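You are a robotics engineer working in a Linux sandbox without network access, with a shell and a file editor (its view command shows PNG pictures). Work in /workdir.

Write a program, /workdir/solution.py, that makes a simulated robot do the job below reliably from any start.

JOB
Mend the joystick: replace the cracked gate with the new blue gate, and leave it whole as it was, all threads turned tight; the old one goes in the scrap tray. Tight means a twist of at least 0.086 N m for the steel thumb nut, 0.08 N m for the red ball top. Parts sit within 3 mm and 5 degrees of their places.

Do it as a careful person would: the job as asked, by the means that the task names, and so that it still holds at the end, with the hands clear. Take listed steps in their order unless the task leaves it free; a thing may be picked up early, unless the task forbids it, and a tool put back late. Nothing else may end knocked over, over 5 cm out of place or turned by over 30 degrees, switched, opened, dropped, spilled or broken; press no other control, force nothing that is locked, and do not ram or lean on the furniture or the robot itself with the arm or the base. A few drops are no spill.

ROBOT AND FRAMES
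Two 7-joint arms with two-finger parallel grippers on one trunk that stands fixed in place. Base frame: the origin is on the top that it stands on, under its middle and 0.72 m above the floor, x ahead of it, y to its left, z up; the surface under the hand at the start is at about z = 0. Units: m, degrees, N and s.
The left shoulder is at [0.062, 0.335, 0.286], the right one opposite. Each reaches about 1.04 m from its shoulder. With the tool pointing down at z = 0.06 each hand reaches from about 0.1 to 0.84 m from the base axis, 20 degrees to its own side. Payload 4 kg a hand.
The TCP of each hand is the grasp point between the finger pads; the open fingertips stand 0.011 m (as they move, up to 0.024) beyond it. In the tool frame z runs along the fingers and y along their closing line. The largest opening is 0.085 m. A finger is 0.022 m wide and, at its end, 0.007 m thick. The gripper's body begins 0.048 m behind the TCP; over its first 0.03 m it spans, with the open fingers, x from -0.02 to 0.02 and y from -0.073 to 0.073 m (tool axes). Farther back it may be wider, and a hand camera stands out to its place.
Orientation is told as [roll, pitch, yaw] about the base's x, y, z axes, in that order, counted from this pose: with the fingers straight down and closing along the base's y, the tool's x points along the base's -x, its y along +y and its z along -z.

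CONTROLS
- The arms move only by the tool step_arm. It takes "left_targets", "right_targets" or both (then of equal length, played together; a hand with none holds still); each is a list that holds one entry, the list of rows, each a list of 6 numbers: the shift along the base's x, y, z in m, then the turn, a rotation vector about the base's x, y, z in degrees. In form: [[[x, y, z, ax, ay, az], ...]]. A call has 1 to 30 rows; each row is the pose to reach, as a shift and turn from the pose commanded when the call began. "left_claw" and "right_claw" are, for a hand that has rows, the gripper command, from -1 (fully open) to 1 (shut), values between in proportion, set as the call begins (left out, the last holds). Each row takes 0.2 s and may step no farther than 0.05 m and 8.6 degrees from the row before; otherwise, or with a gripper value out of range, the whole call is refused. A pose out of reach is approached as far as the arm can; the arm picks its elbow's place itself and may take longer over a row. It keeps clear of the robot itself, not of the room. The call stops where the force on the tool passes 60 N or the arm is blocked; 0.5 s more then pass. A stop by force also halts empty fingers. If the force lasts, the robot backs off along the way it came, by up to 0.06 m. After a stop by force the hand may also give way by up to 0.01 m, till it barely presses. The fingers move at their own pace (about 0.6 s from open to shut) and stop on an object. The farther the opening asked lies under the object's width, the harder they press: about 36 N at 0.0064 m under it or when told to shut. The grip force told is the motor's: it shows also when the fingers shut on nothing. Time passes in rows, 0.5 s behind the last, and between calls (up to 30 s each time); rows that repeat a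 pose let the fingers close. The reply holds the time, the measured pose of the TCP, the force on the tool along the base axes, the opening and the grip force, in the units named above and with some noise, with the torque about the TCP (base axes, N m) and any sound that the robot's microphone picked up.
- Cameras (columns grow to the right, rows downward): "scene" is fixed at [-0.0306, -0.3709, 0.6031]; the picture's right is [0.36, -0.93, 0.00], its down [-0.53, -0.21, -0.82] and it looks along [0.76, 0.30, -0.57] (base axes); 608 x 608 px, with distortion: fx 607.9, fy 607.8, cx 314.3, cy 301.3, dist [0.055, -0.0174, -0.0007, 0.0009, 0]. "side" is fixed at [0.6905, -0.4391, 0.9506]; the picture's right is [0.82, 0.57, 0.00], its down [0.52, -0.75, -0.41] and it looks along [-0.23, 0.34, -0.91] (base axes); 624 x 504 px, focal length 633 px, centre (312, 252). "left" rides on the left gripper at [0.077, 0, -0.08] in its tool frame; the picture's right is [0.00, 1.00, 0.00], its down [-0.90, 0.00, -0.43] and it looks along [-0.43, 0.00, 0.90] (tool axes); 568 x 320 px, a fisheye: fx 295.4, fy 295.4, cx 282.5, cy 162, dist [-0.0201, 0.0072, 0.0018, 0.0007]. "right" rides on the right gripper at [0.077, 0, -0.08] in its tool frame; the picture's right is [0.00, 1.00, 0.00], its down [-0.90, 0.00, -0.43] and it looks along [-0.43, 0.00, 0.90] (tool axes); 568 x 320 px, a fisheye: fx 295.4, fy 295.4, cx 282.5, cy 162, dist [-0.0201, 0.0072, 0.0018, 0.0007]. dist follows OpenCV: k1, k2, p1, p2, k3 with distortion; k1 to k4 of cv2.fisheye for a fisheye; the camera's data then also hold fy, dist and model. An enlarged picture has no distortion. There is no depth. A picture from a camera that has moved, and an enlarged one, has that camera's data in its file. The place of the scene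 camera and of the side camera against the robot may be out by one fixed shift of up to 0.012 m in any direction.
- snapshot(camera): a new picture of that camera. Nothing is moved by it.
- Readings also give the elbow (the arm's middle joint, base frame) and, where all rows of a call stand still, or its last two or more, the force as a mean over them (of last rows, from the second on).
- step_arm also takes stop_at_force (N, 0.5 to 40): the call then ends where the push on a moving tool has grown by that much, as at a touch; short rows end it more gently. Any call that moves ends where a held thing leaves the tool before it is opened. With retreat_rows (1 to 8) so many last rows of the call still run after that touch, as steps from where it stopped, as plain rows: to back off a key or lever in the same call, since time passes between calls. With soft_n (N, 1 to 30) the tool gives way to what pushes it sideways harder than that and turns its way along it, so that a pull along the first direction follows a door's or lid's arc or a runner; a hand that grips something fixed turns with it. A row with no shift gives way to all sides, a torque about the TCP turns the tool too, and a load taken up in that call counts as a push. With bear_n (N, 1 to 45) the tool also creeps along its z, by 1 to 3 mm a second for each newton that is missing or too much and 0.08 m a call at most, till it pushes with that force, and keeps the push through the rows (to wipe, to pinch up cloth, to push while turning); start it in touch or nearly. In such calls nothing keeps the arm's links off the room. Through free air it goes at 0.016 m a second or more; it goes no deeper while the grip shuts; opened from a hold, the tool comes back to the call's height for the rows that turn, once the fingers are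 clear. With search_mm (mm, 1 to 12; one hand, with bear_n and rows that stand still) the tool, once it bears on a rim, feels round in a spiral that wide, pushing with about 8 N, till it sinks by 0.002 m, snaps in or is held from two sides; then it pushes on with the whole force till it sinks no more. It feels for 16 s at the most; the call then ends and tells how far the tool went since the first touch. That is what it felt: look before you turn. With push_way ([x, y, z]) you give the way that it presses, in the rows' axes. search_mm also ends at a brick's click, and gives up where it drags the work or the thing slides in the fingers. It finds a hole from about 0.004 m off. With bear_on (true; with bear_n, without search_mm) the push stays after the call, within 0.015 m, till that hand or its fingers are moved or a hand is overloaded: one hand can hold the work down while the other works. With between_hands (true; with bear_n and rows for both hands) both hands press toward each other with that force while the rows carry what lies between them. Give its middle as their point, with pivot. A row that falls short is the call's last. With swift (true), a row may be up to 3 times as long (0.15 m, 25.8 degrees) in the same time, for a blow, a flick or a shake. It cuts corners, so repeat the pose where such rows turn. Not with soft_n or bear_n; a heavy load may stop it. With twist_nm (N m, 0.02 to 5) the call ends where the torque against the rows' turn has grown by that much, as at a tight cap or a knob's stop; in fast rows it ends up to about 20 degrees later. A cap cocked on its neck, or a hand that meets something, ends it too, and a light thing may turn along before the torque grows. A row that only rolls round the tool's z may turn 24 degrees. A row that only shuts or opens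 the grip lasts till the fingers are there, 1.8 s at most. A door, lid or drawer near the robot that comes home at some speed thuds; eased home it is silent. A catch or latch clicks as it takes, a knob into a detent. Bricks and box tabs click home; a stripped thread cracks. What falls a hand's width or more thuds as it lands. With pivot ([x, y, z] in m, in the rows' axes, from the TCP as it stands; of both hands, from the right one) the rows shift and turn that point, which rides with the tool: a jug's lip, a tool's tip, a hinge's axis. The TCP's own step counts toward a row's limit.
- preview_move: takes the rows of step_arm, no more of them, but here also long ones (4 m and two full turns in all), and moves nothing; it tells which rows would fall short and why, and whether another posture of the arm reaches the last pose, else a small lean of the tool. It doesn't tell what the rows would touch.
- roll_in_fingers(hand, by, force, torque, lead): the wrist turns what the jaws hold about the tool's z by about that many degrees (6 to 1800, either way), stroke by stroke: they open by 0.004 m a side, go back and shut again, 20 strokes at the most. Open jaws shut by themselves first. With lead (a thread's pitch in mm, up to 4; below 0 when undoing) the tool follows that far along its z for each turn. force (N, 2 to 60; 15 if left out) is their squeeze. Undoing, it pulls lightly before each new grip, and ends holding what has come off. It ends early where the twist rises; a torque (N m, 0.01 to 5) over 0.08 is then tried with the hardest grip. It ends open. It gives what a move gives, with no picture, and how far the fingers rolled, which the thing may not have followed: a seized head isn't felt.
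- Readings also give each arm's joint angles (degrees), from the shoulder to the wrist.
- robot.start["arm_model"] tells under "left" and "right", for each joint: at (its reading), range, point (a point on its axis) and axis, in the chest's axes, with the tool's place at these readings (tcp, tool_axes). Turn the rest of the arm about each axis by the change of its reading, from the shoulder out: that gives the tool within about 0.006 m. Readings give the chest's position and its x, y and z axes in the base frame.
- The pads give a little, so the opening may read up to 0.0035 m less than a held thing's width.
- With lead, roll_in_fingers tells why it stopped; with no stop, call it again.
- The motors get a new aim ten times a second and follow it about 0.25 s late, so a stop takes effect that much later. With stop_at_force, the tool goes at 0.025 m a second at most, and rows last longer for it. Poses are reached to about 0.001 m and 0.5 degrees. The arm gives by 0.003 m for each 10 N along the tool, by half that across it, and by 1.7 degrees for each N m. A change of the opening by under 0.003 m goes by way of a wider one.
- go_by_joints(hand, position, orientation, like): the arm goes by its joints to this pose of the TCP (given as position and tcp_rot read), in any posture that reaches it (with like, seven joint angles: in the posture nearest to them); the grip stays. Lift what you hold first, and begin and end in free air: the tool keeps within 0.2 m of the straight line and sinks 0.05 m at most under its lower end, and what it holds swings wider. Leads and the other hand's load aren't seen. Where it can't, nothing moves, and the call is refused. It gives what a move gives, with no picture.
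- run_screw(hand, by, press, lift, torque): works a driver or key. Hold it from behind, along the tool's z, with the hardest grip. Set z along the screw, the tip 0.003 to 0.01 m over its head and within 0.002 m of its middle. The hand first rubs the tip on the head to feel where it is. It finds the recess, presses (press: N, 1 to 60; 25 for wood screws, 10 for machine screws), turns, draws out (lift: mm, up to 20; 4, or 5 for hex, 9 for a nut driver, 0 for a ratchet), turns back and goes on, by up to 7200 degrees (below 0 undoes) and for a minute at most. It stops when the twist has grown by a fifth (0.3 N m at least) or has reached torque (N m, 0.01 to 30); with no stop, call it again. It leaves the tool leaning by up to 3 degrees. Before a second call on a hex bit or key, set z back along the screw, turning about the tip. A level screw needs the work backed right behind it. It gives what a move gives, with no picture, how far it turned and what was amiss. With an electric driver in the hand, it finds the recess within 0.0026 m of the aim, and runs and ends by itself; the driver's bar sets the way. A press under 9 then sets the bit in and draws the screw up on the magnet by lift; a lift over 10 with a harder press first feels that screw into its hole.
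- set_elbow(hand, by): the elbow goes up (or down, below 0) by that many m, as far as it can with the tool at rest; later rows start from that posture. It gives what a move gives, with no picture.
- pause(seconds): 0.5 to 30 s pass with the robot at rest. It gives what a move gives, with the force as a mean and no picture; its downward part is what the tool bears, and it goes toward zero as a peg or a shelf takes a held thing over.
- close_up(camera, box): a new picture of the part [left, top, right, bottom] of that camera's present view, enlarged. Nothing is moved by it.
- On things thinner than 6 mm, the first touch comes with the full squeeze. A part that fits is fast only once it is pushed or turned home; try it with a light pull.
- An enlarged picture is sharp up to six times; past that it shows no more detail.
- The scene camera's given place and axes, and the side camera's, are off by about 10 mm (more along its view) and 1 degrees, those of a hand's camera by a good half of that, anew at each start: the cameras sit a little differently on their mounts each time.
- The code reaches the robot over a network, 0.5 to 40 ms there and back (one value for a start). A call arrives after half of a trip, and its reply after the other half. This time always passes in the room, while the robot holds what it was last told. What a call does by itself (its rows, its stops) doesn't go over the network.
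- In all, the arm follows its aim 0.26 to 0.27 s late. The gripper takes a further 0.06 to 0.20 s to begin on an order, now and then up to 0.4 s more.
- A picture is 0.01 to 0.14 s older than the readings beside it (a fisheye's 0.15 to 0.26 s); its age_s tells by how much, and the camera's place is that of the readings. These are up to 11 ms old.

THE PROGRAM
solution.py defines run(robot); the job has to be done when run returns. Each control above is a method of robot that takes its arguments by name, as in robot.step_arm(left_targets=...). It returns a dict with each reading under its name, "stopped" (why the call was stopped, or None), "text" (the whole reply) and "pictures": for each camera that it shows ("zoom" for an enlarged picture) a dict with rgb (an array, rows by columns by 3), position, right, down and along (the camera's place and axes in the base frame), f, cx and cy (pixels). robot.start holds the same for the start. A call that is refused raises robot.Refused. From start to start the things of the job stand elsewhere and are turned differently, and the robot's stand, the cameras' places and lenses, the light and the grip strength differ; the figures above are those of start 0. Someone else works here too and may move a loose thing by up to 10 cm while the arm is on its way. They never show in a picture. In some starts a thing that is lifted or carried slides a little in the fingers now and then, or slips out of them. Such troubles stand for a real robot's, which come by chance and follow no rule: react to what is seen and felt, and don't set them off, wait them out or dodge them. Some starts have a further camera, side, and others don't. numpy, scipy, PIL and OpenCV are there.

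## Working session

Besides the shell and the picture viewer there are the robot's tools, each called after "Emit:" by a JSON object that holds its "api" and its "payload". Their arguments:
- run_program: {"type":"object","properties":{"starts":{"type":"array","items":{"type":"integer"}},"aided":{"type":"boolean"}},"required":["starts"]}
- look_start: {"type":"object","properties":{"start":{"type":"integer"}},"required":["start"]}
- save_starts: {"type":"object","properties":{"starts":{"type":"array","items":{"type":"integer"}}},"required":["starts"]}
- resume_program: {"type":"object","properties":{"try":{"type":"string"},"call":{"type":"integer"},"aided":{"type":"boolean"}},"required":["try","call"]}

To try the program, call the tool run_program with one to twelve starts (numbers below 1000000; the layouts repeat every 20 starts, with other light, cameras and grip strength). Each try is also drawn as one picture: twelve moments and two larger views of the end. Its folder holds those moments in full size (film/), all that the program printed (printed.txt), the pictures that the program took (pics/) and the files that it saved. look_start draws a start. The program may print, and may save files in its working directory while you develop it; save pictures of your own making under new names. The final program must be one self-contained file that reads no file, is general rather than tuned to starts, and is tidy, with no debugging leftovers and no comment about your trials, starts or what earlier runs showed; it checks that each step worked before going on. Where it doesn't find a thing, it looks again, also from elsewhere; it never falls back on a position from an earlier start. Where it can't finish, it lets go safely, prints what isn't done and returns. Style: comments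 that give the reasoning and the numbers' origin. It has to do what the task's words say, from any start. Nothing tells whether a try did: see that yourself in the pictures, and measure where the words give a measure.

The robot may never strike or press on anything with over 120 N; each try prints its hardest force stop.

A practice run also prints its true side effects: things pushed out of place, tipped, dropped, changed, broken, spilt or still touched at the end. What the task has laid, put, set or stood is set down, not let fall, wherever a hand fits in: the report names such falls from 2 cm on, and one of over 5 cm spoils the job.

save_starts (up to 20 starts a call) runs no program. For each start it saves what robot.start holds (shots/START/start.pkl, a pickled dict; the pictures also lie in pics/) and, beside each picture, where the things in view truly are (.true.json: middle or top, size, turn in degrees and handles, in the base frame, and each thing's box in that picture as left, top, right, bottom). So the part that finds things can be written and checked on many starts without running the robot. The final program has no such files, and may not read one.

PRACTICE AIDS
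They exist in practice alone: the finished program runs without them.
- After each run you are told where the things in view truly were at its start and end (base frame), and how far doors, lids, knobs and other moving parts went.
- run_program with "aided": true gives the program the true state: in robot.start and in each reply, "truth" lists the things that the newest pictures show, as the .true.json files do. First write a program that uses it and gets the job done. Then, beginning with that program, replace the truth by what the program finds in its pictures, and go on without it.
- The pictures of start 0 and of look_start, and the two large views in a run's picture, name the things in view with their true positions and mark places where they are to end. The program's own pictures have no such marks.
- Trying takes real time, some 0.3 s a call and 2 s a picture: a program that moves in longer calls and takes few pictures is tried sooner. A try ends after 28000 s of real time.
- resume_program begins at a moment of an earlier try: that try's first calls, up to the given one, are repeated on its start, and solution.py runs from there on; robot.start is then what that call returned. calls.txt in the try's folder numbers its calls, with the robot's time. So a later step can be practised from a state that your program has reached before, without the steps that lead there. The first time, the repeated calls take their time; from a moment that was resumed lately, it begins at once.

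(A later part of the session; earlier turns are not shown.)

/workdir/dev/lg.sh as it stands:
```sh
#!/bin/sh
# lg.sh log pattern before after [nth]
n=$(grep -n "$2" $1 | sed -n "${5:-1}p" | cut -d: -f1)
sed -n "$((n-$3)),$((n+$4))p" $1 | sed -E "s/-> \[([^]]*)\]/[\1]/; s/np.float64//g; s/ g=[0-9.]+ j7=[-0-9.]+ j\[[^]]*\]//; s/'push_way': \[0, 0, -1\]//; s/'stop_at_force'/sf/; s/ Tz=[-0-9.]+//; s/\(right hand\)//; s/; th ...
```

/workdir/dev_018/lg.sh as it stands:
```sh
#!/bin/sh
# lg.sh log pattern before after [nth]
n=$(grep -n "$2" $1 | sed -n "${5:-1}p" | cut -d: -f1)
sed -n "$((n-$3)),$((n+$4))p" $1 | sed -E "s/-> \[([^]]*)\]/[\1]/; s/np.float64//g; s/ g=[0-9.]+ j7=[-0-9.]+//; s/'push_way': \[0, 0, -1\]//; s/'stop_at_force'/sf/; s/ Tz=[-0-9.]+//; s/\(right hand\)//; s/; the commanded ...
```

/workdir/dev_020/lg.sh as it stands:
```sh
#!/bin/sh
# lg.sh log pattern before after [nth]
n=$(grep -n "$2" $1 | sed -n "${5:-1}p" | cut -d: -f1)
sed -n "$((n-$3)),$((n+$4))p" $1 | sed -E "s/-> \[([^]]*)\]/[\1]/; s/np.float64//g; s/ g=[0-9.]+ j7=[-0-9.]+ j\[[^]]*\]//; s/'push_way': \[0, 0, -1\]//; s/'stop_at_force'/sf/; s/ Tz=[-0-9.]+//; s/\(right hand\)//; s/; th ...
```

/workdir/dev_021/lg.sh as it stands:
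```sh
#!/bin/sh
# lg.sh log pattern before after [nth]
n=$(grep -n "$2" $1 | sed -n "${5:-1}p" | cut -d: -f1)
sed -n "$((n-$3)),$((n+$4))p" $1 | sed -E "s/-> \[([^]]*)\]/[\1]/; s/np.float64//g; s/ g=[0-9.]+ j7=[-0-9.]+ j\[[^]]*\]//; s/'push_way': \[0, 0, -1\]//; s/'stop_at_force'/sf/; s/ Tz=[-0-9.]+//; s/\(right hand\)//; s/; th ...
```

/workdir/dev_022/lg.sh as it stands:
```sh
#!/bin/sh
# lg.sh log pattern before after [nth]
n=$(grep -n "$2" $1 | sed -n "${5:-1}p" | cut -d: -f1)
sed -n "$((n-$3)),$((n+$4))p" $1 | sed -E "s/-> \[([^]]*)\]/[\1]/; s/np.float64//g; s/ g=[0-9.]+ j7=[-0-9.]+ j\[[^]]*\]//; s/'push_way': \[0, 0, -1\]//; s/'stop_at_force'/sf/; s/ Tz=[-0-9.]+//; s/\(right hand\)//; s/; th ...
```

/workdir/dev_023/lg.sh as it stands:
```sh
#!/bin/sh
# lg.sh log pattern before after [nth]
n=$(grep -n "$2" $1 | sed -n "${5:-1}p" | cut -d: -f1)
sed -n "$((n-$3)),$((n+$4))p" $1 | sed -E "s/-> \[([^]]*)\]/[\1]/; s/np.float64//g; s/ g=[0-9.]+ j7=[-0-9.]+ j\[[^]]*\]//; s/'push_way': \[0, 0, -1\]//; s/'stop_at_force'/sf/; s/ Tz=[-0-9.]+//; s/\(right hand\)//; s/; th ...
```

```bash
cd /workdir && for s in 260 265 270 272 315 267; do echo "#### $s"; grep -E "INJECT|TROUBLE|PINCH|DRAG|TRUEPOSE|SWIVEL" runs/027_start$s/log.txt | sed 's/np.float64//g' | cut -c1-170; done
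```

```text
#### 260
DRAG gate cover [-0.01       -0.01732051  0.        ] [-178.   30.    0.]
DRAG gate cover [ 0.01        0.01732051 -0.        ] [-180.   30.    0.]
INJECT [ 6. 16.]
TRUEPOSE [0.625, -0.038, 0.03] 1.0 31 fit 0.53 [625.5 -38.5  31.2] t31 case [ 34. 120.]
SWIVEL [] []
PINCH gate cover [625.8 -54.5  63.6] [-89.  15.   0.] 46 0.058
TRUEPOSE [0.609, -0.308, 0.01] 5.0 0 fit 0.64 [ 609.3 -308.4    9.9] t2 case [  12. -149.]
INJECT [ 6. -1.]
TRUEPOSE [0.599, -0.157, 0.064] -13.0 13 fit 0.68 [ 598.4 -157.    65.5] t14 case [5. 2.]
SWIVEL [] []
PINCH gate cover [ 602.6 -157.    82.5] [-103.   -3.  -14.] 0 0.058
!! TROUBLE it slipped out of the fingers
TRUEPOSE [0.615, -0.247, 0.048] 1.0 47 fit 0.61 [ 614.1 -246.4   49. ] t47 case [ 18. -87.]
SWIVEL [] []
PINCH gate cover [ 614.6 -264.2   59.1] [-89.  30.  -1.] -17 0.058
TRUEPOSE [0.609, -0.317, 0.01] 6.0 0 fit 0.75 [ 608.5 -317.     9.8] t1 case [  11. -158.]
INJECT [-5. 18.]
TRUEPOSE [0.572, -0.129, 0.062] -35.0 10 fit 0.70 [ 571.7 -129.2   62.3] t11 case [-22.  31.]
SWIVEL [] []
PINCH gate cover [ 573.6 -121.7   80.5] [-125.    6.    9.] 0 0.058
TRUEPOSE [0.609, -0.31, 0.01] 5.0 0 fit 0.70 [ 608.4 -310.6   10.8] t0 case [  11. -151.]
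INJECT [10. -4.]
TRUEPOSE [0.623, -0.169, 0.065] -6.0 42 fit 0.46 [ 621.9 -169.5   66.7] t43 case [ 28. -11.]
SWIVEL [] []
DRAG gate cover [0.06901347 0.01171071 0.        ] [-167.    0.    0.]
!! TROUBLE the hand is held back
TRUEPOSE [0.623, -0.168, 0.065] -5.0 42 fit 0.45 [ 621.8 -168.7   66.6] t42 case [ 28. -10.]
SWIVEL [] []
DRAG gate cover [0.06889991 0.01236131 0.        ] [-167.    0.    0.]
!! TROUBLE the hand is held back
TRUEPOSE [0.623, -0.167, 0.065] -5.0 42 fit 0.48 [ 622.  -167.6   66.6] t43 case [28. -8.]
SWIVEL [] []
DRAG gate cover [0.06890819 0.01231509 0.        ] [-167.    0.    0.]
!! TROUBLE the hand is held back
#### 265
DRAG gate cover [ 0.01732051 -0.01        0.        ] [-177.   30.    0.]
#### 270
DRAG gate cover [-2.0000000e-02  2.4492936e-18  0.0000000e+00] [-153.   30.    0.]
DRAG gate cover [ 2.0000000e-02 -2.4492936e-18 -0.0000000e+00] [-153.   30.    0.]
INJECT [7. 6.]
TRUEPOSE [0.604, -0.184, 0.054] -75.0 5 fit 0.68 [ 603.6 -184.    54.5] t4 case [-7. 37.]
SWIVEL [] []
PINCH gate cover [ 592.  -187.2   72.1] [-165.    0.    0.] 0 0.058
TRUEPOSE [0.576, -0.07, 0.01] -168.0 0 fit 0.74 [576.4 -70.4  11.2] t3 case [  8. 153.]
INJECT [-1.  2.]
TRUEPOSE [0.621, -0.212, 0.054] -60.0 0 fit 0.62 [ 621.2 -212.6   54.2] t1 case [-1.  4.]
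SWIVEL [] []
PINCH gate cover [ 642.  -200.6   71.7] [-150.    0.    0.] 0 0.058
TRUEPOSE [0.577, -0.07, 0.01] -168.0 0 fit 0.75 [577.2 -69.6  11. ] t2 case [  9. 153.]
INJECT [-5.  8.]
TRUEPOSE [0.59, -0.208, 0.066] 13.0 42 fit 0.47 [ 591.2 -207.8   67.1] t43 case [-27.  19.]
SWIVEL [] []
DRAG gate cover [-0.06018151 -0.03575173  0.        ] [-163.    0.    0.]
TRUEPOSE [0.591, -0.208, 0.066] 14.0 42 fit 0.46 [ 591.  -208.3   66.8] t43 case [-28.  19.]
SWIVEL [] []
DRAG gate cover [-0.0603784  -0.03541819  0.        ] [-164.    0.    0.]
TRUEPOSE [0.591, -0.209, 0.066] 14.0 42 fit 0.47 [ 591.2 -208.8   67. ] t43 case [-28.  18.]
SWIVEL [] []
DRAG gate cover [-0.06037887 -0.0354174   0.        ] [-163.    0.    0.]
TRUEPOSE [0.591, -0.209, 0.066] 14.0 42 fit 0.48 [ 591.5 -209.1   67.2] t43 case [-28.  18.]
DRAG gate cover [-0.06021737 -0.03569129  0.        ] [-163.    0.    0.]
TRUEPOSE [0.591, -0.209, 0.066] 14.0 42 fit 0.42 [ 591.3 -209.7   66.8] t43 case [-28.  17.]
DRAG gate cover [-0.06020583 -0.03571076  0.        ] [-164.    0.    0.]
TRUEPOSE [0.591, -0.21, 0.066] 14.0 42 fit 0.49 [ 591.7 -210.1   66.8] t43 case [-28.  17.]
DRAG gate cover [-0.06060995 -0.03502049  0.        ] [-164.    0.    0.]
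TRUEPOSE [0.591, -0.21, 0.066] 14.0 42 fit 0.45 [ 591.6 -210.3   66.8] t43 case [-28.  17.]
DRAG gate cover [-0.0603997  -0.03538186  0.        ] [-164.    0.    0.]
TRUEPOSE [0.591, -0.211, 0.066] 14.0 42 fit 0.45 [ 591.7 -210.4   66.6] t43 case [-28.  16.]
DRAG gate cover [-0.06062498 -0.03499445  0.        ] [-164.    0.    0.]
TRUEPOSE [0.591, -0.211, 0.066] 14.0 42 fit 0.47 [ 591.7 -210.9   66.7] t43 case [-28.  16.]
DRAG gate cover [-0.06021767 -0.03569078  0.        ] [-164.    0.    0.]
TRUEPOSE [0.591, -0.211, 0.066] 14.0 42 fit 0.46 [ 591.7 -211.2   66.7] t43 case [-28.  16.]
DRAG gate cover [-0.06073497 -0.03480321  0.        ] [-164.    0.    0.]
TRUEPOSE [0.591, -0.211, 0.066] 14.0 42 fit 0.46 [ 591.8 -211.4   66.6] t43 case [-28.  15.]
DRAG gate cover [-0.06019886 -0.0357225   0.        ] [-164.    0.    0.]
TRUEPOSE [0.591, -0.212, 0.066] 14.0 42 fit 0.45 [ 592.  -212.    66.3] t43 case [-28.  15.]
DRAG gate cover [-0.06046577 -0.03526883  0.        ] [-164.    0.    0.]
!! TROUBLE the gate cover could not be stood upright
TRUEPOSE [0.592, -0.212, 0.066] 14.0 42 fit 0.51 [ 592.1 -212.1   66.9] t43 case [-28.  15.]
SWIVEL [] []
DRAG gate cover [-0.06033698 -0.03548871  0.        ] [-164.    0.    0.]
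TRUEPOSE [0.592, -0.212, 0.066] 14.0 42 fit 0.42 [ 592.1 -212.4   66.3] t43 case [-28.  15.]
SWIVEL [] []
DRAG gate cover [-0.06074587 -0.03478417  0.        ] [-164.    0.    0.]
TRUEPOSE [0.592, -0.213, 0.066] 14.0 42 fit 0.47 [ 592.5 -212.7   66.9] t43 case [-28.  14.]
SWIVEL [] []
DRAG gate cover [-0.06077907 -0.03472613  0.        ] [-164.    0.    0.]
TRUEPOSE [0.592, -0.213, 0.066] 14.0 42 fit 0.45 [ 592.1 -213.2   66.3] t43 case [-28.  14.]
DRAG gate cover [-0.06056448 -0.03509905  0.        ] [-164.    0.    0.]
TRUEPOSE [0.592, -0.213, 0.066] 14.0 42 fit 0.48 [ 592.5 -213.6   66. ] t43 case [-28.  14.]
DRAG gate cover [-0.06084475 -0.03461092  0.        ] [-164.    0.    0.]
TRUEPOSE [0.592, -0.214, 0.066] 14.0 42 fit 0.46 [ 592.5 -213.9   66.4] t43 case [-28.  13.]
DRAG gate cover [-0.06044373 -0.03530659  0.        ] [-164.    0.    0.]
TRUEPOSE [0.592, -0.214, 0.066] 14.0 42 fit 0.44 [ 592.5 -214.3   66.4] t42 case [-28.  13.]
DRAG gate cover [-0.06053545 -0.0351491   0.        ] [-164.    0.    0.]
TRUEPOSE [0.592, -0.214, 0.066] 14.0 42 fit 0.46 [ 592.6 -214.4   66.4] t43 case [-28.  13.]
DRAG gate cover [-0.06041613 -0.0353538   0.        ] [-164.    0.    0.]
TRUEPOSE [0.592, -0.215, 0.066] 14.0 42 fit 0.47 [ 592.6 -214.9   66.1] t43 case [-29.  12.]
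DRAG gate cover [-0.06058163 -0.03506945  0.        ] [-164.    0.    0.]
TRUEPOSE [0.592, -0.215, 0.066] 14.0 42 fit 0.47 [ 592.8 -215.2   66.3] t43 case [-28.  12.]
DRAG gate cover [-0.06052009 -0.03517554  0.        ] [-164.    0.    0.]
TRUEPOSE [0.592, -0.215, 0.066] 14.0 42 fit 0.46 [ 592.9 -215.4   66.3] t43 case [-28.  12.]
DRAG gate cover [-0.06064361 -0.03496216  0.        ] [-164.    0.    0.]
TRUEPOSE [0.592, -0.216, 0.066] 14.0 42 fit 0.48 [ 593.  -215.7   66.4] t43 case [-28.  11.]
DRAG gate cover [-0.06061699 -0.03500829  0.        ] [-164.    0.    0.]
!! TROUBLE the gate cover could not be stood upright
TRUEPOSE [0.593, -0.216, 0.065] 14.0 42 fit 0.53 [ 592.9 -215.8   66.4] t43 case [-28.  12.]
SWIVEL [] []
DRAG gate cover [-0.06065536 -0.03494176  0.        ] [-164.    0.    0.]
TRUEPOSE [0.593, -0.216, 0.065] 14.0 42 fit 0.46 [ 593.1 -216.3   66.4] t43 case [-28.  11.]
SWIVEL [] []
DRAG gate cover [-0.06056594 -0.03509654  0.        ] [-164.    0.    0.]
TRUEPOSE [0.593, -0.217, 0.065] 14.0 42 fit 0.47 [ 593.3 -216.6   66.4] t43 case [-28.  11.]
SWIVEL [] []
DRAG gate cover [-0.06055402 -0.03511711  0.        ] [-164.    0.    0.]
TRUEPOSE [0.593, -0.217, 0.065] 14.0 42 fit 0.45 [ 593.4 -216.9   66.3] t43 case [-28.  10.]
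DRAG gate cover [-0.06049707 -0.03521512  0.        ] [-164.    0.    0.]
TRUEPOSE [0.593, -0.217, 0.065] 14.0 42 fit 0.47 [ 593.4 -217.1   66.2] t43 case [-28.  10.]
DRAG gate cover [-0.06034372 -0.03547725  0.        ] [-164.    0.    0.]
TRUEPOSE [0.593, -0.217, 0.065] 14.0 42 fit 0.44 [ 593.4 -217.5   66. ] t42 case [-28.  10.]
DRAG gate cover [-0.0605017  -0.03520716  0.        ] [-164.    0.    0.]
TRUEPOSE [0.593, -0.218, 0.065] 14.0 42 fit 0.45 [ 593.6 -218.2   65.7] t43 case [-28.   9.]
DRAG gate cover [-0.06059117 -0.03505297  0.        ] [-165.    0.    0.]
TRUEPOSE [0.593, -0.219, 0.065] 14.0 42 fit 0.45 [ 593.9 -218.8   66. ] t43 case [-28.   8.]
DRAG gate cover [-0.06090045 -0.03451283  0.        ] [-165.    0.    0.]
TRUEPOSE [0.594, -0.219, 0.065] 14.0 42 fit 0.42 [ 593.9 -219.2   65.7] t43 case [-28.   8.]
DRAG gate cover [-0.06082168 -0.03465145  0.        ] [-165.    0.    0.]
TRUEPOSE [0.593, -0.219, 0.058] 21.0 41 fit 0.43 [ 594.  -219.1   58.9] t42 case [-28.   8.]
DRAG gate cover [-0.06548079 -0.024744    0.        ] [-33.  20.   0.]
TRUEPOSE [0.567, -0.228, 0.054] -159.0 180 fit 0.66 [ 567.3 -228.5   54.7] t1 case [-57.   9.]
PINCH gate cover [ 560.7 -211.7   70.5] [-69.   0.   0.] 0 0.058
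TRUEPOSE [0.577, -0.071, 0.01] 13.0 180 fit 0.73 [577.5 -71.5  11. ] t4 case [  9. 152.]
INJECT [-19.  -3.]
TRUEPOSE [0.562, -0.247, 0.054] 113.0 167 fit 0.67 [ 562.5 -247.2   54.7] t14 case [-68.  -7.]
SWIVEL [] []
PINCH gate cover [ 552.7 -250.8   72.3] [-157.    0.    2.] -14 0.058
TRUEPOSE [0.576, -0.07, 0.01] 12.0 180 fit 0.75 [576.3 -70.   11.3] t2 case [  9. 154.]
#### 272
!! TROUBLE it slipped out of the fingers
TRUEPOSE [0.604, -0.2, 0.065] 15.0 15 fit 0.66 [ 604.  -200.3   64.6] t13 case [ 3. -4.]
SWIVEL [] []
PINCH gate cover [ 607.4 -198.2   81.7] [-75.  -4. -13.] 0 0.058
!! TROUBLE it slipped out of the fingers
TRUEPOSE [0.543, -0.118, 0.041] -152.0 37 fit 0.59 [ 542.9 -118.2   43.3] t37 case [-13.  98.]
SWIVEL [] []
PINCH gate cover [ 538.4 -109.5   61.2] [-63.   0.   0.] 37 0.058
TRUEPOSE [0.519, -0.065, 0.01] 100.0 0 fit 0.78 [519.3 -65.3  11.2] t0 case [ -9. 156.]
DRAG gate cover [-0.01       -0.01732051  0.        ] [-150.   30.    0.]
DRAG gate cover [ 0.01        0.01732051 -0.        ] [-150.   30.    0.]
INJECT [ 5. 11.]
TRUEPOSE [0.594, -0.18, 0.074] 135.0 56 fit 0.48 [ 594.5 -179.8   75.3] t56 case [ 4. 19.]
SWIVEL [] []
DRAG gate cover [-0.0436896   0.05469204  0.        ] [-166.    0.    0.]
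TRUEPOSE [0.594, -0.18, 0.074] 134.0 56 fit 0.38 [ 594.2 -179.7   75.3] t55 case [ 4. 19.]
SWIVEL [] []
DRAG gate cover [-0.04325556  0.05503596  0.        ] [-166.    0.    0.]
TRUEPOSE [0.594, -0.18, 0.074] 134.0 56 fit 0.41 [ 593.7 -180.5   75. ] t56 case [ 3. 19.]
SWIVEL [] []
DRAG gate cover [-0.04327198  0.05502305  0.        ] [-166.    0.    0.]
TRUEPOSE [0.573, -0.164, 0.054] -42.0 180 fit 0.60 [ 572.7 -164.5   54.9] t1 case [-8. 43.]
PINCH gate cover [ 582.8 -153.4   72.4] [-132.    0.    0.] 0 0.058
TRUEPOSE [0.527, -0.059, 0.01] -170.0 180 fit 0.72 [526.6 -59.5  11.4] t1 case [ -0. 157.]
!! TROUBLE it slipped out of the fingers
TRUEPOSE [0.555, -0.105, 0.039] -152.0 147 fit 0.56 [ 554.6 -105.4   41.1] t33 case [  3. 104.]
SWIVEL [] []
PINCH gate cover [548.4 -92.2  55.4] [-64. -15.  -1.] 18 0.058
!! TROUBLE it slipped out of the fingers
TRUEPOSE [0.53, -0.074, 0.01] 103.0 180 fit 0.79 [529.6 -74.3  11.3] t1 case [ -5. 142.]
SWIVEL [] []
PINCH gate cover [529.6 -74.3  29. ] [-167.    0.    0.] 0 0.058
TRUEPOSE [0.527, -0.059, 0.01] 10.0 180 fit 0.73 [526.4 -59.1  11.2] t3 case [ -0. 157.]
INJECT [20. -2.]
TRUEPOSE [0.627, -0.19, 0.058] -152.0 139 fit 0.44 [ 626.8 -190.4   60.4] t43 case [28. -5.]
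SWIVEL [] []
DRAG gate cover [0.0619403  0.03260981 0.        ] [-167.   20.    0.]
TRUEPOSE [0.65, -0.178, 0.055] 28.0 23 fit 0.70 [ 649.9 -178.1   56. ] t24 case [54. -5.]
SWIVEL [] []
!! TROUBLE there is no way to get at the gate cover
TRUEPOSE [0.65, -0.178, 0.055] 28.0 23 fit 0.68 [ 649.9 -178.    56.1] t24 case [54. -5.]
SWIVEL [] []
!! TROUBLE there is no way to get at the gate cover
TRUEPOSE [0.65, -0.178, 0.055] 28.0 23 fit 0.69 [ 650.2 -178.    56.3] t24 case [54. -5.]
SWIVEL [] []
!! TROUBLE there is no way to get at the gate cover
#### 315
!! TROUBLE it slipped out of the fingers
TRUEPOSE [0.595, -0.205, 0.065] -154.0 23 fit 0.63 [ 595.2 -205.1   65.1] t23 case [-3. -1.]
SWIVEL [] []
PINCH gate cover [ 584.5 -198.4   81.3] [-64.   0.  22.] 7 0.058
TRUEPOSE [0.559, -0.064, 0.01] 5.0 0 fit 0.77 [559.4 -63.7  11.2] t2 case [-14. 144.]
DRAG gate cover [-2.0000000e-02  2.4492936e-18  0.0000000e+00] [-152.   30.    0.]
DRAG gate cover [ 2.0000000e-02 -2.4492936e-18 -0.0000000e+00] [-151.   30.    0.]
!! TROUBLE it slipped out of the fingers
TRUEPOSE [0.626, -0.201, 0.058] 10.0 41 fit 0.54 [ 625.6 -201.4   59.4] t43 case [27. -3.]
SWIVEL [] []
DRAG gate cover [0.06867827 0.01353868 0.        ] [-167.   20.    0.]
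TRUEPOSE [0.626, -0.201, 0.058] 10.0 41 fit 0.55 [ 625.8 -201.3   60.4] t44 case [28. -3.]
SWIVEL [] []
DRAG gate cover [0.06892919 0.012197   0.        ] [-167.   20.    0.]
TRUEPOSE [0.626, -0.201, 0.058] 10.0 41 fit 0.54 [ 625.9 -201.2   60. ] t43 case [28. -3.]
SWIVEL [] []
DRAG gate cover [0.0689826  0.01189121 0.        ] [-167.   20.    0.]
TRUEPOSE [0.65, -0.196, 0.055] -170.0 148 fit 0.57 [ 650.5 -196.7   55.8] t33 case [53. -3.]
!! TROUBLE there is no way to get at the gate cover
TRUEPOSE [0.65, -0.196, 0.055] -170.0 148 fit 0.58 [ 650.6 -196.4   55.8] t32 case [52. -2.]
SWIVEL [] []
!! TROUBLE there is no way to get at the gate cover
#### 267
DRAG gate cover [0.02 0.   0.  ] [-88.  30.   0.]
DRAG gate cover [-0.02 -0.   -0.  ] [-88.  30.   0.]
INJECT [-21.  -2.]
TRUEPOSE [0.545, -0.208, 0.058] -8.0 41 fit 0.52 [ 546.4 -208.    60.8] t43 case [-28.   2.]
SWIVEL [] []
DRAG gate cover [-0.06915464  0.010846    0.        ] [-32.  20.   0.]
TRUEPOSE [0.516, -0.204, 0.054] 171.0 180 fit 0.60 [ 516.3 -204.    54.9] t3 case [-58.   2.]
SWIVEL [] []
PINCH gate cover [ 520.4 -177.3   70.5] [-99.   0.   0.] 0 0.058
TRUEPOSE [0.427, -0.316, 0.01] 93.0 180 fit 0.82 [ 427.3 -316.    11.9] t0 case [-129. -122.]
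INJECT [17. -0.]
TRUEPOSE [0.6, -0.215, 0.081] 84.0 149 fit 0.64 [ 600.4 -215.6   81.3] t31 case [27.  3.]
SWIVEL [] []
PINCH gate cover [ 610.3 -216.9   99.1] [174.   0.  -1.] 31 0.058
TRUEPOSE [0.426, -0.301, 0.01] -177.0 180 fit 0.79 [ 426.1 -301.2   11.9] t2 case [-133. -108.]
INJECT [23. -3.]
TRUEPOSE [0.604, -0.231, 0.06] 155.0 168 fit 0.70 [ 604.2 -230.7   60.9] t12 case [ 33. -12.]
SWIVEL [] []
PINCH gate cover [ 599.9 -248.6   77.9] [-115.    0.  -12.] 0 0.058
TRUEPOSE [0.426, -0.315, 0.01] 93.0 180 fit 0.82 [ 426.7 -315.4   12. ] t1 case [-130. -122.]
!! TROUBLE the fingers met something over the gate cover
INJECT [-1.  9.]
TRUEPOSE [0.573, -0.211, 0.065] 141.0 180 fit 0.65 [ 573.7 -211.6   65.8] t1 case [-0.  3.]
```

```bash
cd /workdir && cat dev/t28.py dev/t19.py dev/t14.py dev/off.py; cat dev/see.py
```

```text
# rank of the true pose in the rough stage, under variants
import sys; A2=sys.argv[1:]; sys.argv=['x','0','0']; exec(open('dev/t27.py').read())
def synth(seed):
    rng=np.random.default_rng(seed); c=D[BG[seed%len(BG)]]; j,g,views=bench(c); g.lay(place(j.case,g.seat),j.case[2]); part=j.cover
    while 1:
        s=rng.uniform(5,58); a=rng.uniform(0,6.28); rot=Rot.from_rotvec([s*np.cos(a),s*np.sin(a),0],degrees=True)*attitude(rng.uniform(0,180))
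        at=place(j.case,[*rng.normal(0,0.014,2),0]); p=at+rot.apply(part.shape); at[2]=np.max(j.relief(p,-0.003,part)-p[:,2])
        if j.could_rest(part,at,rot,0.001) and at[2]<0.085: break
    for v in views: render(v,part,at,rot)
    return j,part,views,c['point'],at+rot.apply(part.middle),rot
if __name__=='x' and A2 and A2[0]!='-':
  for seed in map(int,A2[0].split(',')):
    j,part,views,around,tc,trot=synth(seed); around=around[:2]; cell=0.002
    levels=np.array([grid(around,[64*cell-cell/2]*2,z,cell) for z in np.arange(0.008,0.11,4*cell)])
    F=np.array([[edge_field(v.sample(p)) for v in views] for p in levels],np.complex64)
    SP={b:fft2(gaussian_filter(F,b,axes=(2,3))) for b in (0,1)}
    possible=j.could_hold(part,levels)*(1-2*level_distance(levels,around)); found={b:[] for b in SP}
    for rot in part.attitudes():
        stamps=np.zeros(F.shape[1:],np.complex64)
        for view,stamp in zip(views,stamps):
            eye=view.eye-[*around,0.04]; points,ways,says=part.showing_edges(rot.inv().apply(unit(eye)))
            spots,ahead=(cast(rot.apply(p),eye) for p in (points,points+0.0001*ways)); spots,along=np.round(spots/cell),ahead-spots
            np.add.at(stamp,(spots.imag.astype(int),spots.real.astype(int)),edge_weights(along,says).conj())
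        S=fft2(stamps).conj()
        for b in SP:
            sc=ifft2((SP[b]*S).sum(axis=1)).real*possible
            for _ in range(3):
                l,r,c=np.unravel_index(sc.argmax(),sc.shape); found[b].append((sc[l,r,c],levels[l,r,c],rot)); sc[:,max(r-10,0):r+10,max(c-10,0):c+10]=0
    out=f'{seed} d{level_distance(tc,around)*1000:.0f} t{slant_of(trot):.0f}'
    for b in SP:
        kept=[]; L=sorted(found[b],key=lambda e:-e[0]); hit=None
        for s,m,r in L:
            if all(part.turn_between(o,r)>26 for a,o in kept if level_distance(a,m)<0.012) and j.could_rest(part,m-r.apply(part.middle),r,6*cell):
                kept.append((m,r))
                if np.linalg.norm(m-tc)<0.012 and part.turn_between(r,trot)<18: hit=(len(kept),round(s,2),round(np.linalg.norm(m-tc)*1000),round(part.turn_between(r,trot))); break
                if len(kept)>400: break
        best=max((s for s,m,r in L if np.linalg.norm(m-tc)<0.012 and part.turn_between(r,trot)<18),default=0)
        out+=f' | b{b} top {L[0][0]:.2f} true {best:.2f} rank {hit}'
    print(out.replace('np.float64',''),flush=True)
import sys,os; ARG=sys.argv[1:]; sys.argv=['x','none']; exec(open('dev/t15.py').read())
ZIN,SAY,EXT,NEG,FINE,BLUR,SLACK=0.0015,2.5,0.81,0,2,1,6
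exec(ARG[1] if len(ARG)>1 else '')
for i in map(int,ARG[0].split(',')):
    c=D[i]; j,part,views=bench(c); tc,ty,tilt=c['T'][c['key']]
    if i in (65,66): LEAFLET_Y=0.3
    t0=time.time(); res=fallen_poses(part,views,c['point'],j) if 'has_room' not in fallen_poses.__code__.co_varnames else fallen_poses(part,views,c['point'],partial(j.could_hold,part)); t1=time.time()
    mid=lambda at,r: at+r.apply(part.middle)
    res=[r for r in res if j.could_lie(part,*r[1:])]; LEAFLET_Y=0.18
    print(i,c['run'][-3:],c['name'][:5],'t%d'%tilt,'%.0fs'%(t1-t0),'|'.join(f" {s:.2f} e{np.linalg.norm(mid(m,r)-tc)*1000:.1f} t{np.degrees(np.arccos(r.apply(up(1))[2])):.0f} " for s,m,r in res[:3]),flush=True)
# collect fallen-part sightings from runs into dev/falls.pkl
import sys,re,glob,pickle,ast,numpy as np
N={'ball':'red ball','dust':'white dust','first':'steel','second':'steel','gate':'clear','cracked':'cracked','blue':'blue'}
out=[]
for d in sorted(sum((glob.glob(p) for p in sys.argv[1:]),[])):
    T={}; pics=[]; last={}
    for l in open(d+'/log.txt'):
        if l.startswith('        true'):
            k=l.split('[')[0].strip()[5:]; r=l.split(k)[1].strip(); c=ast.literal_eval(r[:r.index(']')+1]); y,t=r[r.index(']')+1:].split()
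            T[k]=(np.array(c),None if y=='None' else float(y),None if t=='None' else float(t))
        if l.startswith('  pic'): pics.append(d+'/'+l.split()[1])
        if l.startswith('FALLEN'):
            name=l[7:l.index('[')].strip(); pt=np.array([float(x) for x in l[l.index('[')+1:l.index(']')].split()])/1000
            key=N[name.split()[0]]; k=min((k for k in T if k.startswith(key)),key=lambda k:np.linalg.norm((T[k][0]-pt)[:2]))
            if np.linalg.norm((T[k][0]-pt)[:2])<0.03 and all('close_views' in p for p in pics[-3:]):
                sig=(name,tuple(np.round(T[k][0],3)),T[k][2])
                last[sig]=last.get(sig,0)+1
                if last[sig]<=2: out.append(dict(run=d,name=name,key=k,point=pt,pics=pics[-3:],T=dict(T)))
pickle.dump(out,open('dev/falls.pkl','wb')); print(len(out))
import pickle,glob,sys,time
for _f in ('head','arm','see','things','fallen','bench','job'): exec(open(f'/workdir/dev/{_f}.py').read())
def load(f):
    f=f[:-4] if f.endswith(('.png','.pkl')) else f
    p=pickle.load(open(f+'.pkl','rb')); p['rgb']=cv2.imread(f+'.png')[...,::-1].copy(); p['name']=f; return p
def TT(p,n): return [t for t in p['truth'] if t['name']==n]
np.set_printoptions(suppress=True,linewidth=200)
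def log(*a): pass
# --------------------------------------------------------------------------- pictures

class View:
    """One picture of the hand's camera, with the geometry that relates it to the room."""

    def __init__(self, picture, mount):
        self.picture = picture
        self.rgb = picture["rgb"].astype(np.float32)
        self.focal = np.array([picture["f"], picture.get("fy", picture["f"])])
        self.middle = np.array([picture["cx"], picture["cy"]])
        self.fisheye = picture["dist"] if picture.get("model") == "fisheye" else None
        u, _, vt = np.linalg.svd(np.column_stack([picture[k] for k in ("right", "down", "along")]))
        self.given_axes = u @ vt
        self.remount(mount)

    def remount(self, mount):
        """Correct the given camera pose by a shift and a turn, both in the camera's own axes."""
        self.eye = self.picture["position"] + self.given_axes @ mount[:3]
        self.axes = self.given_axes @ Rot.from_rotvec(mount[3:]).as_matrix()

    def project(self, points):
        q = (np.asarray(points) - self.eye) @ self.axes
        if self.fisheye is None:
            return q[..., :2] / q[..., 2:] * self.focal + self.middle
        radius = np.hypot(q[..., 0], q[..., 1]) + 1e-12
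        angle = np.arctan2(radius, q[..., 2])
        bent = angle * np.polyval([*self.fisheye[::-1], 1], angle ** 2)
        return q[..., :2] * (bent / radius)[..., None] * self.focal + self.middle

    def sample(self, points):
        """The colours seen at a grid of points; black outside the picture."""
        pixels = self.project(points).astype(np.float32)
        return cv2.remap(self.rgb, pixels[..., 0], pixels[..., 1], cv2.INTER_LINEAR)

    def pixels_per_metre(self, point):
        return self.focal[0] / np.linalg.norm(point - self.eye)

    def ball_outline(self, centre, radius):
        """The circle on a sphere along which the lines of sight graze it."""
        sight = centre - self.eye
        share = radius / np.linalg.norm(sight)
        across = unit(np.cross(self.axes[:, 1], sight))
        ring = np.outer(RING[:, 0], across) + np.outer(RING[:, 1], np.cross(across, unit(sight)))
        return centre - sight * share ** 2 + radius * np.sqrt(1 - share ** 2) * ring


RING = np.array([[np.cos(a), np.sin(a), 0] for a in np.linspace(0, 2 * np.pi, 48, endpoint=False)])


def place(pose, points):
    """Points given in the frame of a level pose (x, y, yaw), in the base frame."""
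    return attitude(pose[2]).apply(points) + [pose[0], pose[1], 0]


def local(pose, points):
    """The other way round: the x and the y of points in the frame of a level pose."""
    spun = ((points[..., :2] - pose[:2]) @ [1, 1j]) * np.exp(-1j * np.radians(pose[2]))
    return np.array([spun.real, spun.imag])


def grid(centre, half, z, cell):
    """Points on a level plane: x grows with the column, y with the row."""
    xs, ys = (c + np.arange(-h, h + cell / 2, cell) for c, h in zip(centre, half))
    return np.stack([*np.meshgrid(xs, ys), np.full((len(ys), len(xs)), z)], axis=-1)


def outward(outline):
    """The outward normals of a closed curve."""
    tangents = np.roll(outline, -1, axis=0) - np.roll(outline, 1, axis=0)
    normals = tangents[:, ::-1] * [1, -1] / np.linalg.norm(tangents, axis=1, keepdims=True)
    return normals * np.sign(np.sum((outline - outline.mean(axis=0)) * normals))


def edge_offsets(image, curve, reach):
    """For each point of a closed curve: its outward normal, how far along it the edge lies, and
    how steep that is. A plain image must fall outwards; a colour image may change any way."""
    normals, steps = outward(curve), np.arange(-reach - 3, reach + 3.01, 0.25)
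    probes = (curve[:, None] + normals[:, None] * steps[:, None]).astype(np.float32)
    profiles = cv2.remap(image, probes[..., 0], probes[..., 1], cv2.INTER_LINEAR,
                         borderMode=cv2.BORDER_REPLICATE)
    slopes = gaussian_filter1d(profiles, 3, order=1, axis=1)[:, 11:-11] * 4
    slopes = -slopes if slopes.ndim == 2 else np.linalg.norm(slopes, axis=2)
    rows, best = np.arange(len(curve)), slopes[:, 1:-1].argmax(axis=1) + 1
    before, peak, after = (slopes[rows, best + i] for i in (-1, 0, 1))
    vertex = np.clip((before - after) / np.minimum(before - 2 * peak + after, -1e-9), -2, 2) / 8
    inside = ((curve > 2) & (curve < np.array(image.shape[1::-1]) - 3)).all(axis=1)
    return normals, steps[11:-11][best] + vertex, peak * inside


def fit_outline(draw, guess, spread, reaches, close=0.6):
    """Fit parameters so that the curves which draw() returns, as (image, pixels), lie on edges.

    Spread is how far each parameter is expected to be off, reaches are the search widths in
    pixels, round by round. Returns the parameters and the share of points that agree."""
    guess, spread = np.array(guess, float), np.array(spread, float)
    x = guess.copy()
    for reach in reaches:
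        curves = draw(x)
        found = [edge_offsets(image, curve, reach) for image, curve in curves]
        normals, offsets, steep = (np.concatenate(column) for column in zip(*found))
        pixels = np.concatenate([curve for _, curve in curves])
        moved = [np.concatenate([curve for _, curve in draw(x + nudge / 100)])
                 for nudge in np.diag(spread)]
        slope = np.column_stack([((m - pixels) * normals).sum(axis=1) * 100 for m in moved])
        seen = steep > max(1.0, 0.15 * np.percentile(steep, 75))  # grain alone gives about 1
        weights = seen.astype(float)
        for _ in range(8):
            weighted = slope.T * weights
            step = np.linalg.solve(weighted @ slope + 0.25 * np.eye(len(x)),
                                   weighted @ offsets + 0.25 * (guess - x) / spread)
            misses = np.abs(offsets - slope @ step)
            scale = max(0.15, 1.5 * np.median(misses[seen])) if seen.any() else 1.0
            weights = seen / (1 + (misses / scale) ** 2)
        x += step * spread
    return x, float(np.mean(seen & (misses < close)))


def find_disc(view, image, outline, reaches):
    """The pixel at the middle of a round mark near this outline, or None if it isn't clear."""
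    curve = view.project(outline)
    middle = view.project(outline.mean(axis=0))
    x, share = fit_outline(lambda x: [(image, middle + x[:2] + (curve - middle) * x[2])],
                           [0, 0, 1], [5, 5, 0.2], reaches)
    return middle + x[:2] if share > 0.8 and abs(x[2] - 1) < 0.2 else None


def edge_field(image):
    """The directions of an image's edges as complex numbers. Doubled angles ignore which side is
    brighter; weak edges count less, strong ones alike."""
    gy, gx = np.gradient(gaussian_filter(image, (0.8, 0.8, 0)), axis=(0, 1))
    return ((gx + 1j * gy) ** 2).sum(axis=2) / ((gx ** 2 + gy ** 2).sum(axis=2) + 4.0 ** 2)


# Tints are in per cent of the brightness, so that shade doesn't move an edge. The 30 keeps the
# grain in black places from counting as colour.

def redness(rgb):
    return 100 * (rgb[..., 0] - rgb[..., 1:].max(axis=-1)) / (rgb.max(axis=-1) + 30)


def blueness(rgb):
    return 100 * (rgb[..., 2] - rgb[..., 0]) / (rgb.max(axis=-1) + 30)


def yellowness(rgb):
    return 100 * (rgb[..., :2].min(axis=-1) - rgb[..., 2]) / (rgb.max(axis=-1) + 30)


def best_match(image, stamp, turns):
    """Where and how turned a stamp fits a level image best: score, column, row, turn."""
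    size = len(stamp)
    padded = cv2.copyMakeBorder(image, *[size // 2] * 4, cv2.BORDER_REPLICATE)
    best = (-1.0, 0, 0, 0.0)
    for turn in turns:
        spin = cv2.getRotationMatrix2D((size // 2, size // 2), -turn, 1)
        scores = cv2.matchTemplate(padded, cv2.warpAffine(stamp, spin, (size, size)),
                                   cv2.TM_CCOEFF_NORMED)
        _, score, _, (column, row) = cv2.minMaxLoc(scores)
        best = max(best, (score, column, row, float(turn)))
    return best


# --------------------------------------------------------------------------- the case

def spot_case(view, around, half):
    """A rough pose of the case from the pattern of its six buttons, or None."""
    cell, middle = 0.002, BUTTONS.mean(axis=0) * [1, 1, 0]
    marks = grid(middle, (0.064, 0.064), BUTTON_Z, cell)
    stamp = np.zeros(marks.shape, np.float32)
    for button, colour in zip(BUTTONS, BUTTON_COLOURS):
        stamp[np.linalg.norm(marks - button, axis=-1) < BUTTON_RADIUS] = colour
    points = grid(around, half, BUTTON_Z, cell)
    # Only what stands out of its surroundings is kept, so that the pale board doesn't count.
    image = cv2.morphologyEx(view.sample(points), cv2.MORPH_TOPHAT, np.ones((19, 19), np.uint8))
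    score, column, row, turn = best_match(image, stamp, range(-180, 180, 4))
    if score < 0.5:
        return None
    return np.array([*(points[row, column] - attitude(turn).apply(middle))[:2], turn])


def see_buttons(view, pose, reach):
    """Pairs of a button's place on the case and the pixel where it is seen."""
    bright, pairs = view.rgb.max(axis=2), []
    for button in BUTTONS:
        outline = place(pose, button + BUTTON_RADIUS * RING)
        wide = reach * view.pixels_per_metre(outline[0])
        pixel = find_disc(view, bright, outline, [max(wide, 2), max(wide / 2, 2), 1.5])
        if pixel is not None:
            pairs.append((button, pixel))
    return pairs


def see_stack(view, pose):
    """The same for the ball and the nuts' bores, which tie the buttons to the shaft."""
    ball = np.array([0, 0, BALL_CENTRE_Z])
    marks = [(ball, redness(view.rgb), view.ball_outline(place(pose, ball), BALL_RADIUS), 4)]
    for stud in STUDS:
        bore = np.array([*stud, NUT_TOP_Z])
        marks.append((bore, -view.rgb.max(axis=2), place(pose, bore + BORE_RADIUS * RING), 2))
    pairs = [(point, find_disc(view, image, outline, [reach, 1.5]))
             for point, image, outline, reach in marks]
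    return [(point, pixel) for point, pixel in pairs if pixel is not None]


def adjust(sightings, pose, mount, free_mount):
    """Bundle adjustment of the case's pose, and of the camera's mount if that is free, over
    (view, pairs). Returns pose, mount and the typical miss in pixels."""
    def misses(x):
        errors = []
        for view, pairs in sightings:
            view.remount(x[3:] if free_mount else mount)
            points, pixels = map(np.array, zip(*pairs))
            errors.append((view.project(place(x[:3], points)) - pixels).ravel())
        return np.concatenate(errors)

    guess = np.concatenate([pose, mount if free_mount else []])
    scale = np.array([0.001, 0.001, 0.5] + [0.001] * 3 + [0.005] * 3)[:len(guess)]
    x = least_squares(misses, guess, loss="soft_l1", f_scale=0.2, x_scale=scale).x
    return x[:3], x[3:] if free_mount else mount, float(np.percentile(np.abs(misses(x)), 80))
```

```bash
cd /workdir && cat dev/slides.py; for d in runs/0{19,20,21,22,23,25,27}_*; do [ -f $d/log.txt ] && { n=$(grep -c "slipped" $d/log.txt); [ $n -gt 0 ] && echo "$d $(grep 'slipped' $d/log.txt | sed 's/!! TROUBLE//; s/ it slipped out of the fingers//' | sort | uniq -c | tr '\n' ';')"; }; done; cat runs/024_*/printed.txt | sort | uniq -c
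```

```text
import re,sys,glob
N={'ball':'red ball top','dust':'white dust sleeve','first':'steel thumb nut','second':'steel thumb nut','gate':'clear gate cover','cracked':'cracked gate','blue':'blue gate'}
for f in sorted(sum((glob.glob(a+'/log.txt') for a in sys.argv[1:]),[])):
    part=None; out=[]; last=None; base=None
    for l in open(f):
        if l.startswith('== take'): part=l.split()[2]; base=None
        m=re.search(r't=([\d.]+) .*-> \[([-\d.]+), ([-\d.]+), ([-\d.]+)\].* o=([\d.]+) g=([\d.]+)',l)
        if m:
            last=list(map(float,m.groups()))
            if last[5]<5: base=None
        m=re.search(r'true (.*)\d \[([-\d.]+), ([-\d.]+), ([-\d.]+)\] (\S+) (\S+)',l)
        if m and part and m.group(1)==N[part] and last[5]>5:
            x,y,z=[float(m.group(i))*1000 for i in (2,3,4)]
            if last[4]>5 and abs(x-last[1])+abs(y-last[2])>25: continue
            d=last[3]-z
            if base is None: base=(d,last[0])
            elif abs(d-base[0])>1.9 and (last[4]>5 or abs(x-last[1])+abs(y-last[2])<70): out.append(f"{part}@{last[0]:.0f}:{d-base[0]:+.0f}{'OUT' if last[4]<5 else ''}"); base=(d,base[1])
    print(f.split('/')[1],*out)
runs/020_start208       1  blue gate it slipped (injected);      1  cracked gate it slipped (injected);      1  first thumb nut it slipped (injected);      1  gate cover it slipped (injected);
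runs/020_start209       2  ball top it slipped (injected);      1  cracked gate it slipped (injected);      2  dust sleeve it slipped (injected);      1  first thumb nut it slipped (injected);      1  gate cover it slipped (injected);      1  second thumb nut it slipped (injected);
runs/020_start210       1  first thumb nut it slipped (injected);
runs/020_start211       1  ball top it slipped (injected);      1  dust sleeve it slipped (injected);      1  first thumb nut it slipped (injected);      1  gate cover it slipped (injected);      2  second thumb nut it slipped (injected);
runs/020_start212       1  cracked gate it slipped (injected);      1  dust sleeve it slipped (injected);      1  gate cover it slipped (injected);      1  second thumb nut it slipped (injected);
runs/020_start213       1  ball top it slipped (injected);      1  blue gate it slipped (injected);      1  dust sleeve it slipped (injected);      1  gate cover;      2  second thumb nut it slipped (injected);
runs/020_start214       1  ball top it slipped (injected);
runs/020_start215       1  blue gate it slipped (injected);      1  dust sleeve it slipped (injected);      1  first thumb nut it slipped (injected);      1  gate cover it slipped (injected);      1  second thumb nut it slipped (injected);
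runs/021_start208       1  cracked gate it slipped (injected);      1  dust sleeve it slipped (injected);      1  first thumb nut it slipped (injected);      2  gate cover it slipped (injected);      1  second thumb nut it slipped (injected);
runs/021_start210       1  blue gate it slipped (injected);      1  first thumb nut;      1  first thumb nut it slipped (injected);      1  gate cover it slipped (injected);      1  second thumb nut it slipped (injected);
runs/021_start211       1  ball top it slipped (injected);      1  blue gate it slipped (injected);      1  dust sleeve it slipped (injected);      1  first thumb nut it slipped (injected);      1  second thumb nut it slipped (injected);
runs/021_start214       1  ball top it slipped (injected);      1  dust sleeve it slipped (injected);      1  first thumb nut it slipped (injected);      1  gate cover it slipped (injected);      1  second thumb nut it slipped (injected);
runs/021_start216       1  blue gate;      1  cracked gate it slipped (injected);      1  dust sleeve it slipped (injected);
runs/021_start217       1  ball top it slipped (injected);      1  cracked gate it slipped (injected);      1  dust sleeve it slipped (injected);      2  first thumb nut it slipped (injected);      1  gate cover;      2  gate cover it slipped (injected);      1  second thumb nut it slipped (injected);
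runs/021_start218       1  ball top it slipped (injected);      1  cracked gate it slipped (injected);      1  dust sleeve it slipped (injected);      1  first thumb nut;      1  first thumb nut it slipped (injected);      1  gate cover it slipped (injected);      1  second thumb nut;
runs/021_start219       1  ball top it slipped (injected);      1  blue gate it slipped (injected);      2  dust sleeve it slipped (injected);      1  first thumb nut it slipped (injected);      1  gate cover it slipped (injected);      1  second thumb nut it slipped (injected);
runs/022_start220       1  blue gate it slipped (injected);
runs/022_start222       1  blue gate it slipped (injected);
runs/022_start225       1  blue gate it slipped (injected);
runs/022_start227       1  blue gate it slipped (injected);
runs/022_start230       1  blue gate it slipped (injected);
runs/022_start231       1  blue gate it slipped (injected);
runs/022_start232       1  blue gate it slipped (injected);
runs/022_start234       1  blue gate it slipped (injected);
runs/022_start235       1  blue gate it slipped (injected);
runs/022_start236       1  blue gate it slipped (injected);
runs/022_start237       1  blue gate it slipped (injected);
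runs/022_start238       1  blue gate it slipped (injected);
runs/023_start240       1  cracked gate;
runs/023_start243       2  cracked gate;
runs/023_start248       1  first thumb nut;      1  second thumb nut;
runs/025_start315       1  gate cover;
runs/025_start322       1  gate cover;
runs/027_start260       1 ;
runs/027_start272       4 ;
runs/027_start315       2 ;
runs/027_start318       3 ;
      1 Stopped: gave up on the ball top. Not done: fit the ball top; check the scrap tray.
      1 Stopped: gave up on the gate cover. Not done: fit the gate cover; fit the second thumb nut; fit the first thumb nut; fit the dust sleeve; fit the ball top; check the scrap tray.
     10 The joystick is mended.
      5 Trouble with the ball top: the ball top does not slide on.
      3 Trouble with the ball top: the ball top met something on its way.
      1 Trouble with the blue gate: it slipped out of the fingers.
      1 Trouble with the cracked gate: it slipped out of the fingers.
      1 Trouble with the dust sleeve: the fingers did not close on the dust sleeve.
      3 Trouble with the gate cover: it slipped out of the fingers.
      1 Trouble with the gate cover: the fingers did not close on the gate cover.
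     12 Trouble with the gate cover: the gate cover was not found.
```

```bash
cd /workdir && W=230 sh dev/lg.sh runs/027_start315/log.txt "slipped" 14 1 1; echo; W=230 sh dev/lg.sh runs/027_start315/log.txt "slipped" 10 1 2;  echo; W=230 sh dev/lg.sh runs/027_start272/log.txt "slipped" 10 1 1
```

```text
CASE [ 598.04 -203.38   10.12] 6 0.15
  t=449.7 1x[-0.5, -0.6, -0.2]/0 w68.0  [598.5, -202.8, 155.1] [0.2, 0.1, -79.9] F=[0.8, -0.3, -0.3] o=68.4 
  t=453.2 15x[0.0, 0.0, -72.5]  {sf: 4} [597.5, -202.4, 82.3] [0.2, 0.1, -79.8] F=[0.3, 0.2, -0.6] o=68.4 
  t=454.3 3x[0.0, 0.0, -15.0]  {sf: 4} [597.5, -202.7, 65.7] [0.2, 0.1, -79.9] F=[-1.0, -0.6, -0.2] o=68.4 
  t=455.8 1x[0.0, 0.0, 0.0] w0.0  [598.4, -203.0, 66.5] [0.2, 0.2, -79.8] F=[0.09, -0.01, 0.18] o=58.1 
  pic p021_measure_grasp_gate
GRASP gate cover True [  0.37  -0.   -19.5    0.     0.  ] [ 0.16 -0.    0.05  0.5   0.04] 0.91
SPOT gate cover [-0.07  0.12] 180.0
  t=460.1 12x[0.0, 0.0, 56.9]  {sf: 6} [597.9, -201.6, 123.7] [0.2, 0.2, -79.9] F=[0.1, -0.4, -0.5] o=58.1 
        true clear gate cover1 [0.598, -0.202, 0.107] 10.0 0
  t=464.7 20x[0.0, 0.0, -0.0]/134  {sf: 8} [597.4, -203.1, 123.2] [0.1, 0.6, 145.9] F=[-1.0, 0.0, -0.3] o=58.1 
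        true clear gate cover1 [0.597, -0.203, 0.107] -124.0 0
  t=466.6 20x[-38.0, 138.6, -83.1]/51  {sf: 8} [597.5, -202.7, 124.3] [0.0, 0.4, 107.4] F=[-0.1, 0.5, 0.4] o=0.2 stopped in row 7 : the held thing left the tool
        true clear gate cover1 [0.595, -0.205, 0.065] -154.0 23
!! TROUBLE it slipped out of the fingers
  t=467.7 1x[0.0, 0.0, 0.0] w9.2  [597.7, -203.1, 124.2] [0.1, 0.5, 107.4] F=[0.1, -0.01, 0.05] o=9.8 

  t=647.8 3x[0.0, 0.0, -15.0]  {sf: 4} [567.5, -61.7, 28.0] [-0.3, -0.1, 97.9] F=[-0.4, 0.0, -0.2] o=68.0 
  t=649.5 1x[0.0, 0.0, 0.0] w0.0  [567.6, -61.8, 28.2] [-0.2, -0.2, 97.9] F=[0.25, -0.01, 0.31] o=58.0 
  pic p034_measure_grasp_gate
GRASP gate cover True [ -1.2   -0.   -21.19   0.     0.  ] [0.6  0.26 0.12 0.53 0.23] 1.0
  t=651.9 4x[0.0, 0.0, 16.3]  {sf: 6} [567.4, -63.1, 43.6] [-0.2, -0.3, 97.9] F=[0.1, 0.2, 0.3] o=58.0 
        true clear gate cover1 [0.567, -0.064, 0.026] 8.0 0
  t=661.2 15x[39.7, -146.0, 81.1]/7  {sf: 8} [607.5, -208.8, 126.4] [0.0, 0.2, 104.9] F=[-0.5, -0.8, -1.3] o=58.0 
        true clear gate cover1 [0.608, -0.21, 0.109] 15.0 1
  t=663.0 14x[3.1, -11.2, 0.0]/87  {sf: 8} [611.4, -219.7, 125.3] [-0.1, 0.5, 121.8] F=[0.3, 0.0, -0.1] o=0.0 stopped in row 5 : the held thing left the tool
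        true clear gate cover1 [0.626, -0.201, 0.058] 10.0 41
!! TROUBLE it slipped out of the fingers
  t=664.1 1x[0.0, 0.0, 0.0] w9.0  [611.2, -219.5, 126.2] [-0.1, 0.5, 121.8] F=[-0.22, -0.07, -0.04] o=10.3 

  t=470.6 1x[0.6, -0.9, -2.7]  {sf: 4} [599.3, -197.3, 67.4] [0.0, 0.2, -62.4] F=[0.5, -0.1, -0.2] o=67.9 
  t=472.1 1x[0.0, 0.0, 0.0] w0.0  [599.3, -197.3, 68.0] [0.0, 0.2, -62.4] F=[-0.07, -0.09, 0.2] o=58.3 
  pic p021_measure_grasp_gate
GRASP gate cover True [  1.27  -0.   -21.     0.     0.  ] [0.3  0.23 0.07 0.52 0.02] 0.93
SPOT gate cover [-0.1   0.12] 180.0
  t=476.5 12x[0.0, 0.0, 57.5]  {sf: 6} [599.3, -198.4, 125.1] [0.0, 0.1, -62.5] F=[0.0, -1.9, -1.0] o=58.3 
        true clear gate cover1 [0.6, -0.2, 0.107] 28.0 0
  t=478.0 22x[0.0, 0.0, -0.1]/152  {sf: 8} [599.2, -197.7, 126.1] [-0.1, 0.2, -86.4] F=[-0.3, 0.4, 0.5] o=0.0 stopped in row 5 : the held thing left the tool
        true clear gate cover1 [0.604, -0.2, 0.065] 15.0 15
        true cracked gate1 [0.6, -0.198, 0.042] 28.0 0
!! TROUBLE it slipped out of the fingers
  t=479.0 1x[0.0, 0.0, 0.0] w9.0  [599.2, -197.7, 126.1] [-0.1, 0.2, -86.4] F=[0.04, -0.14, -0.21] o=9.9 
```

```bash
cd /workdir && python3 dev/slides.py 'runs/00[4-9]_*' 'runs/01[0-7]_*' 'runs/023_*' 'runs/025_*' 'runs/027_*' | awk 'NF>1' | cut -c1-260
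```

```text
Traceback (most recent call last):
  File "/workdir/dev/slides.py", line 12, in <module>
    if m and part and m.group(1)==N[part] and last[5]>5:
                                  ~^^^^^^
KeyError: 'sleeve'
```

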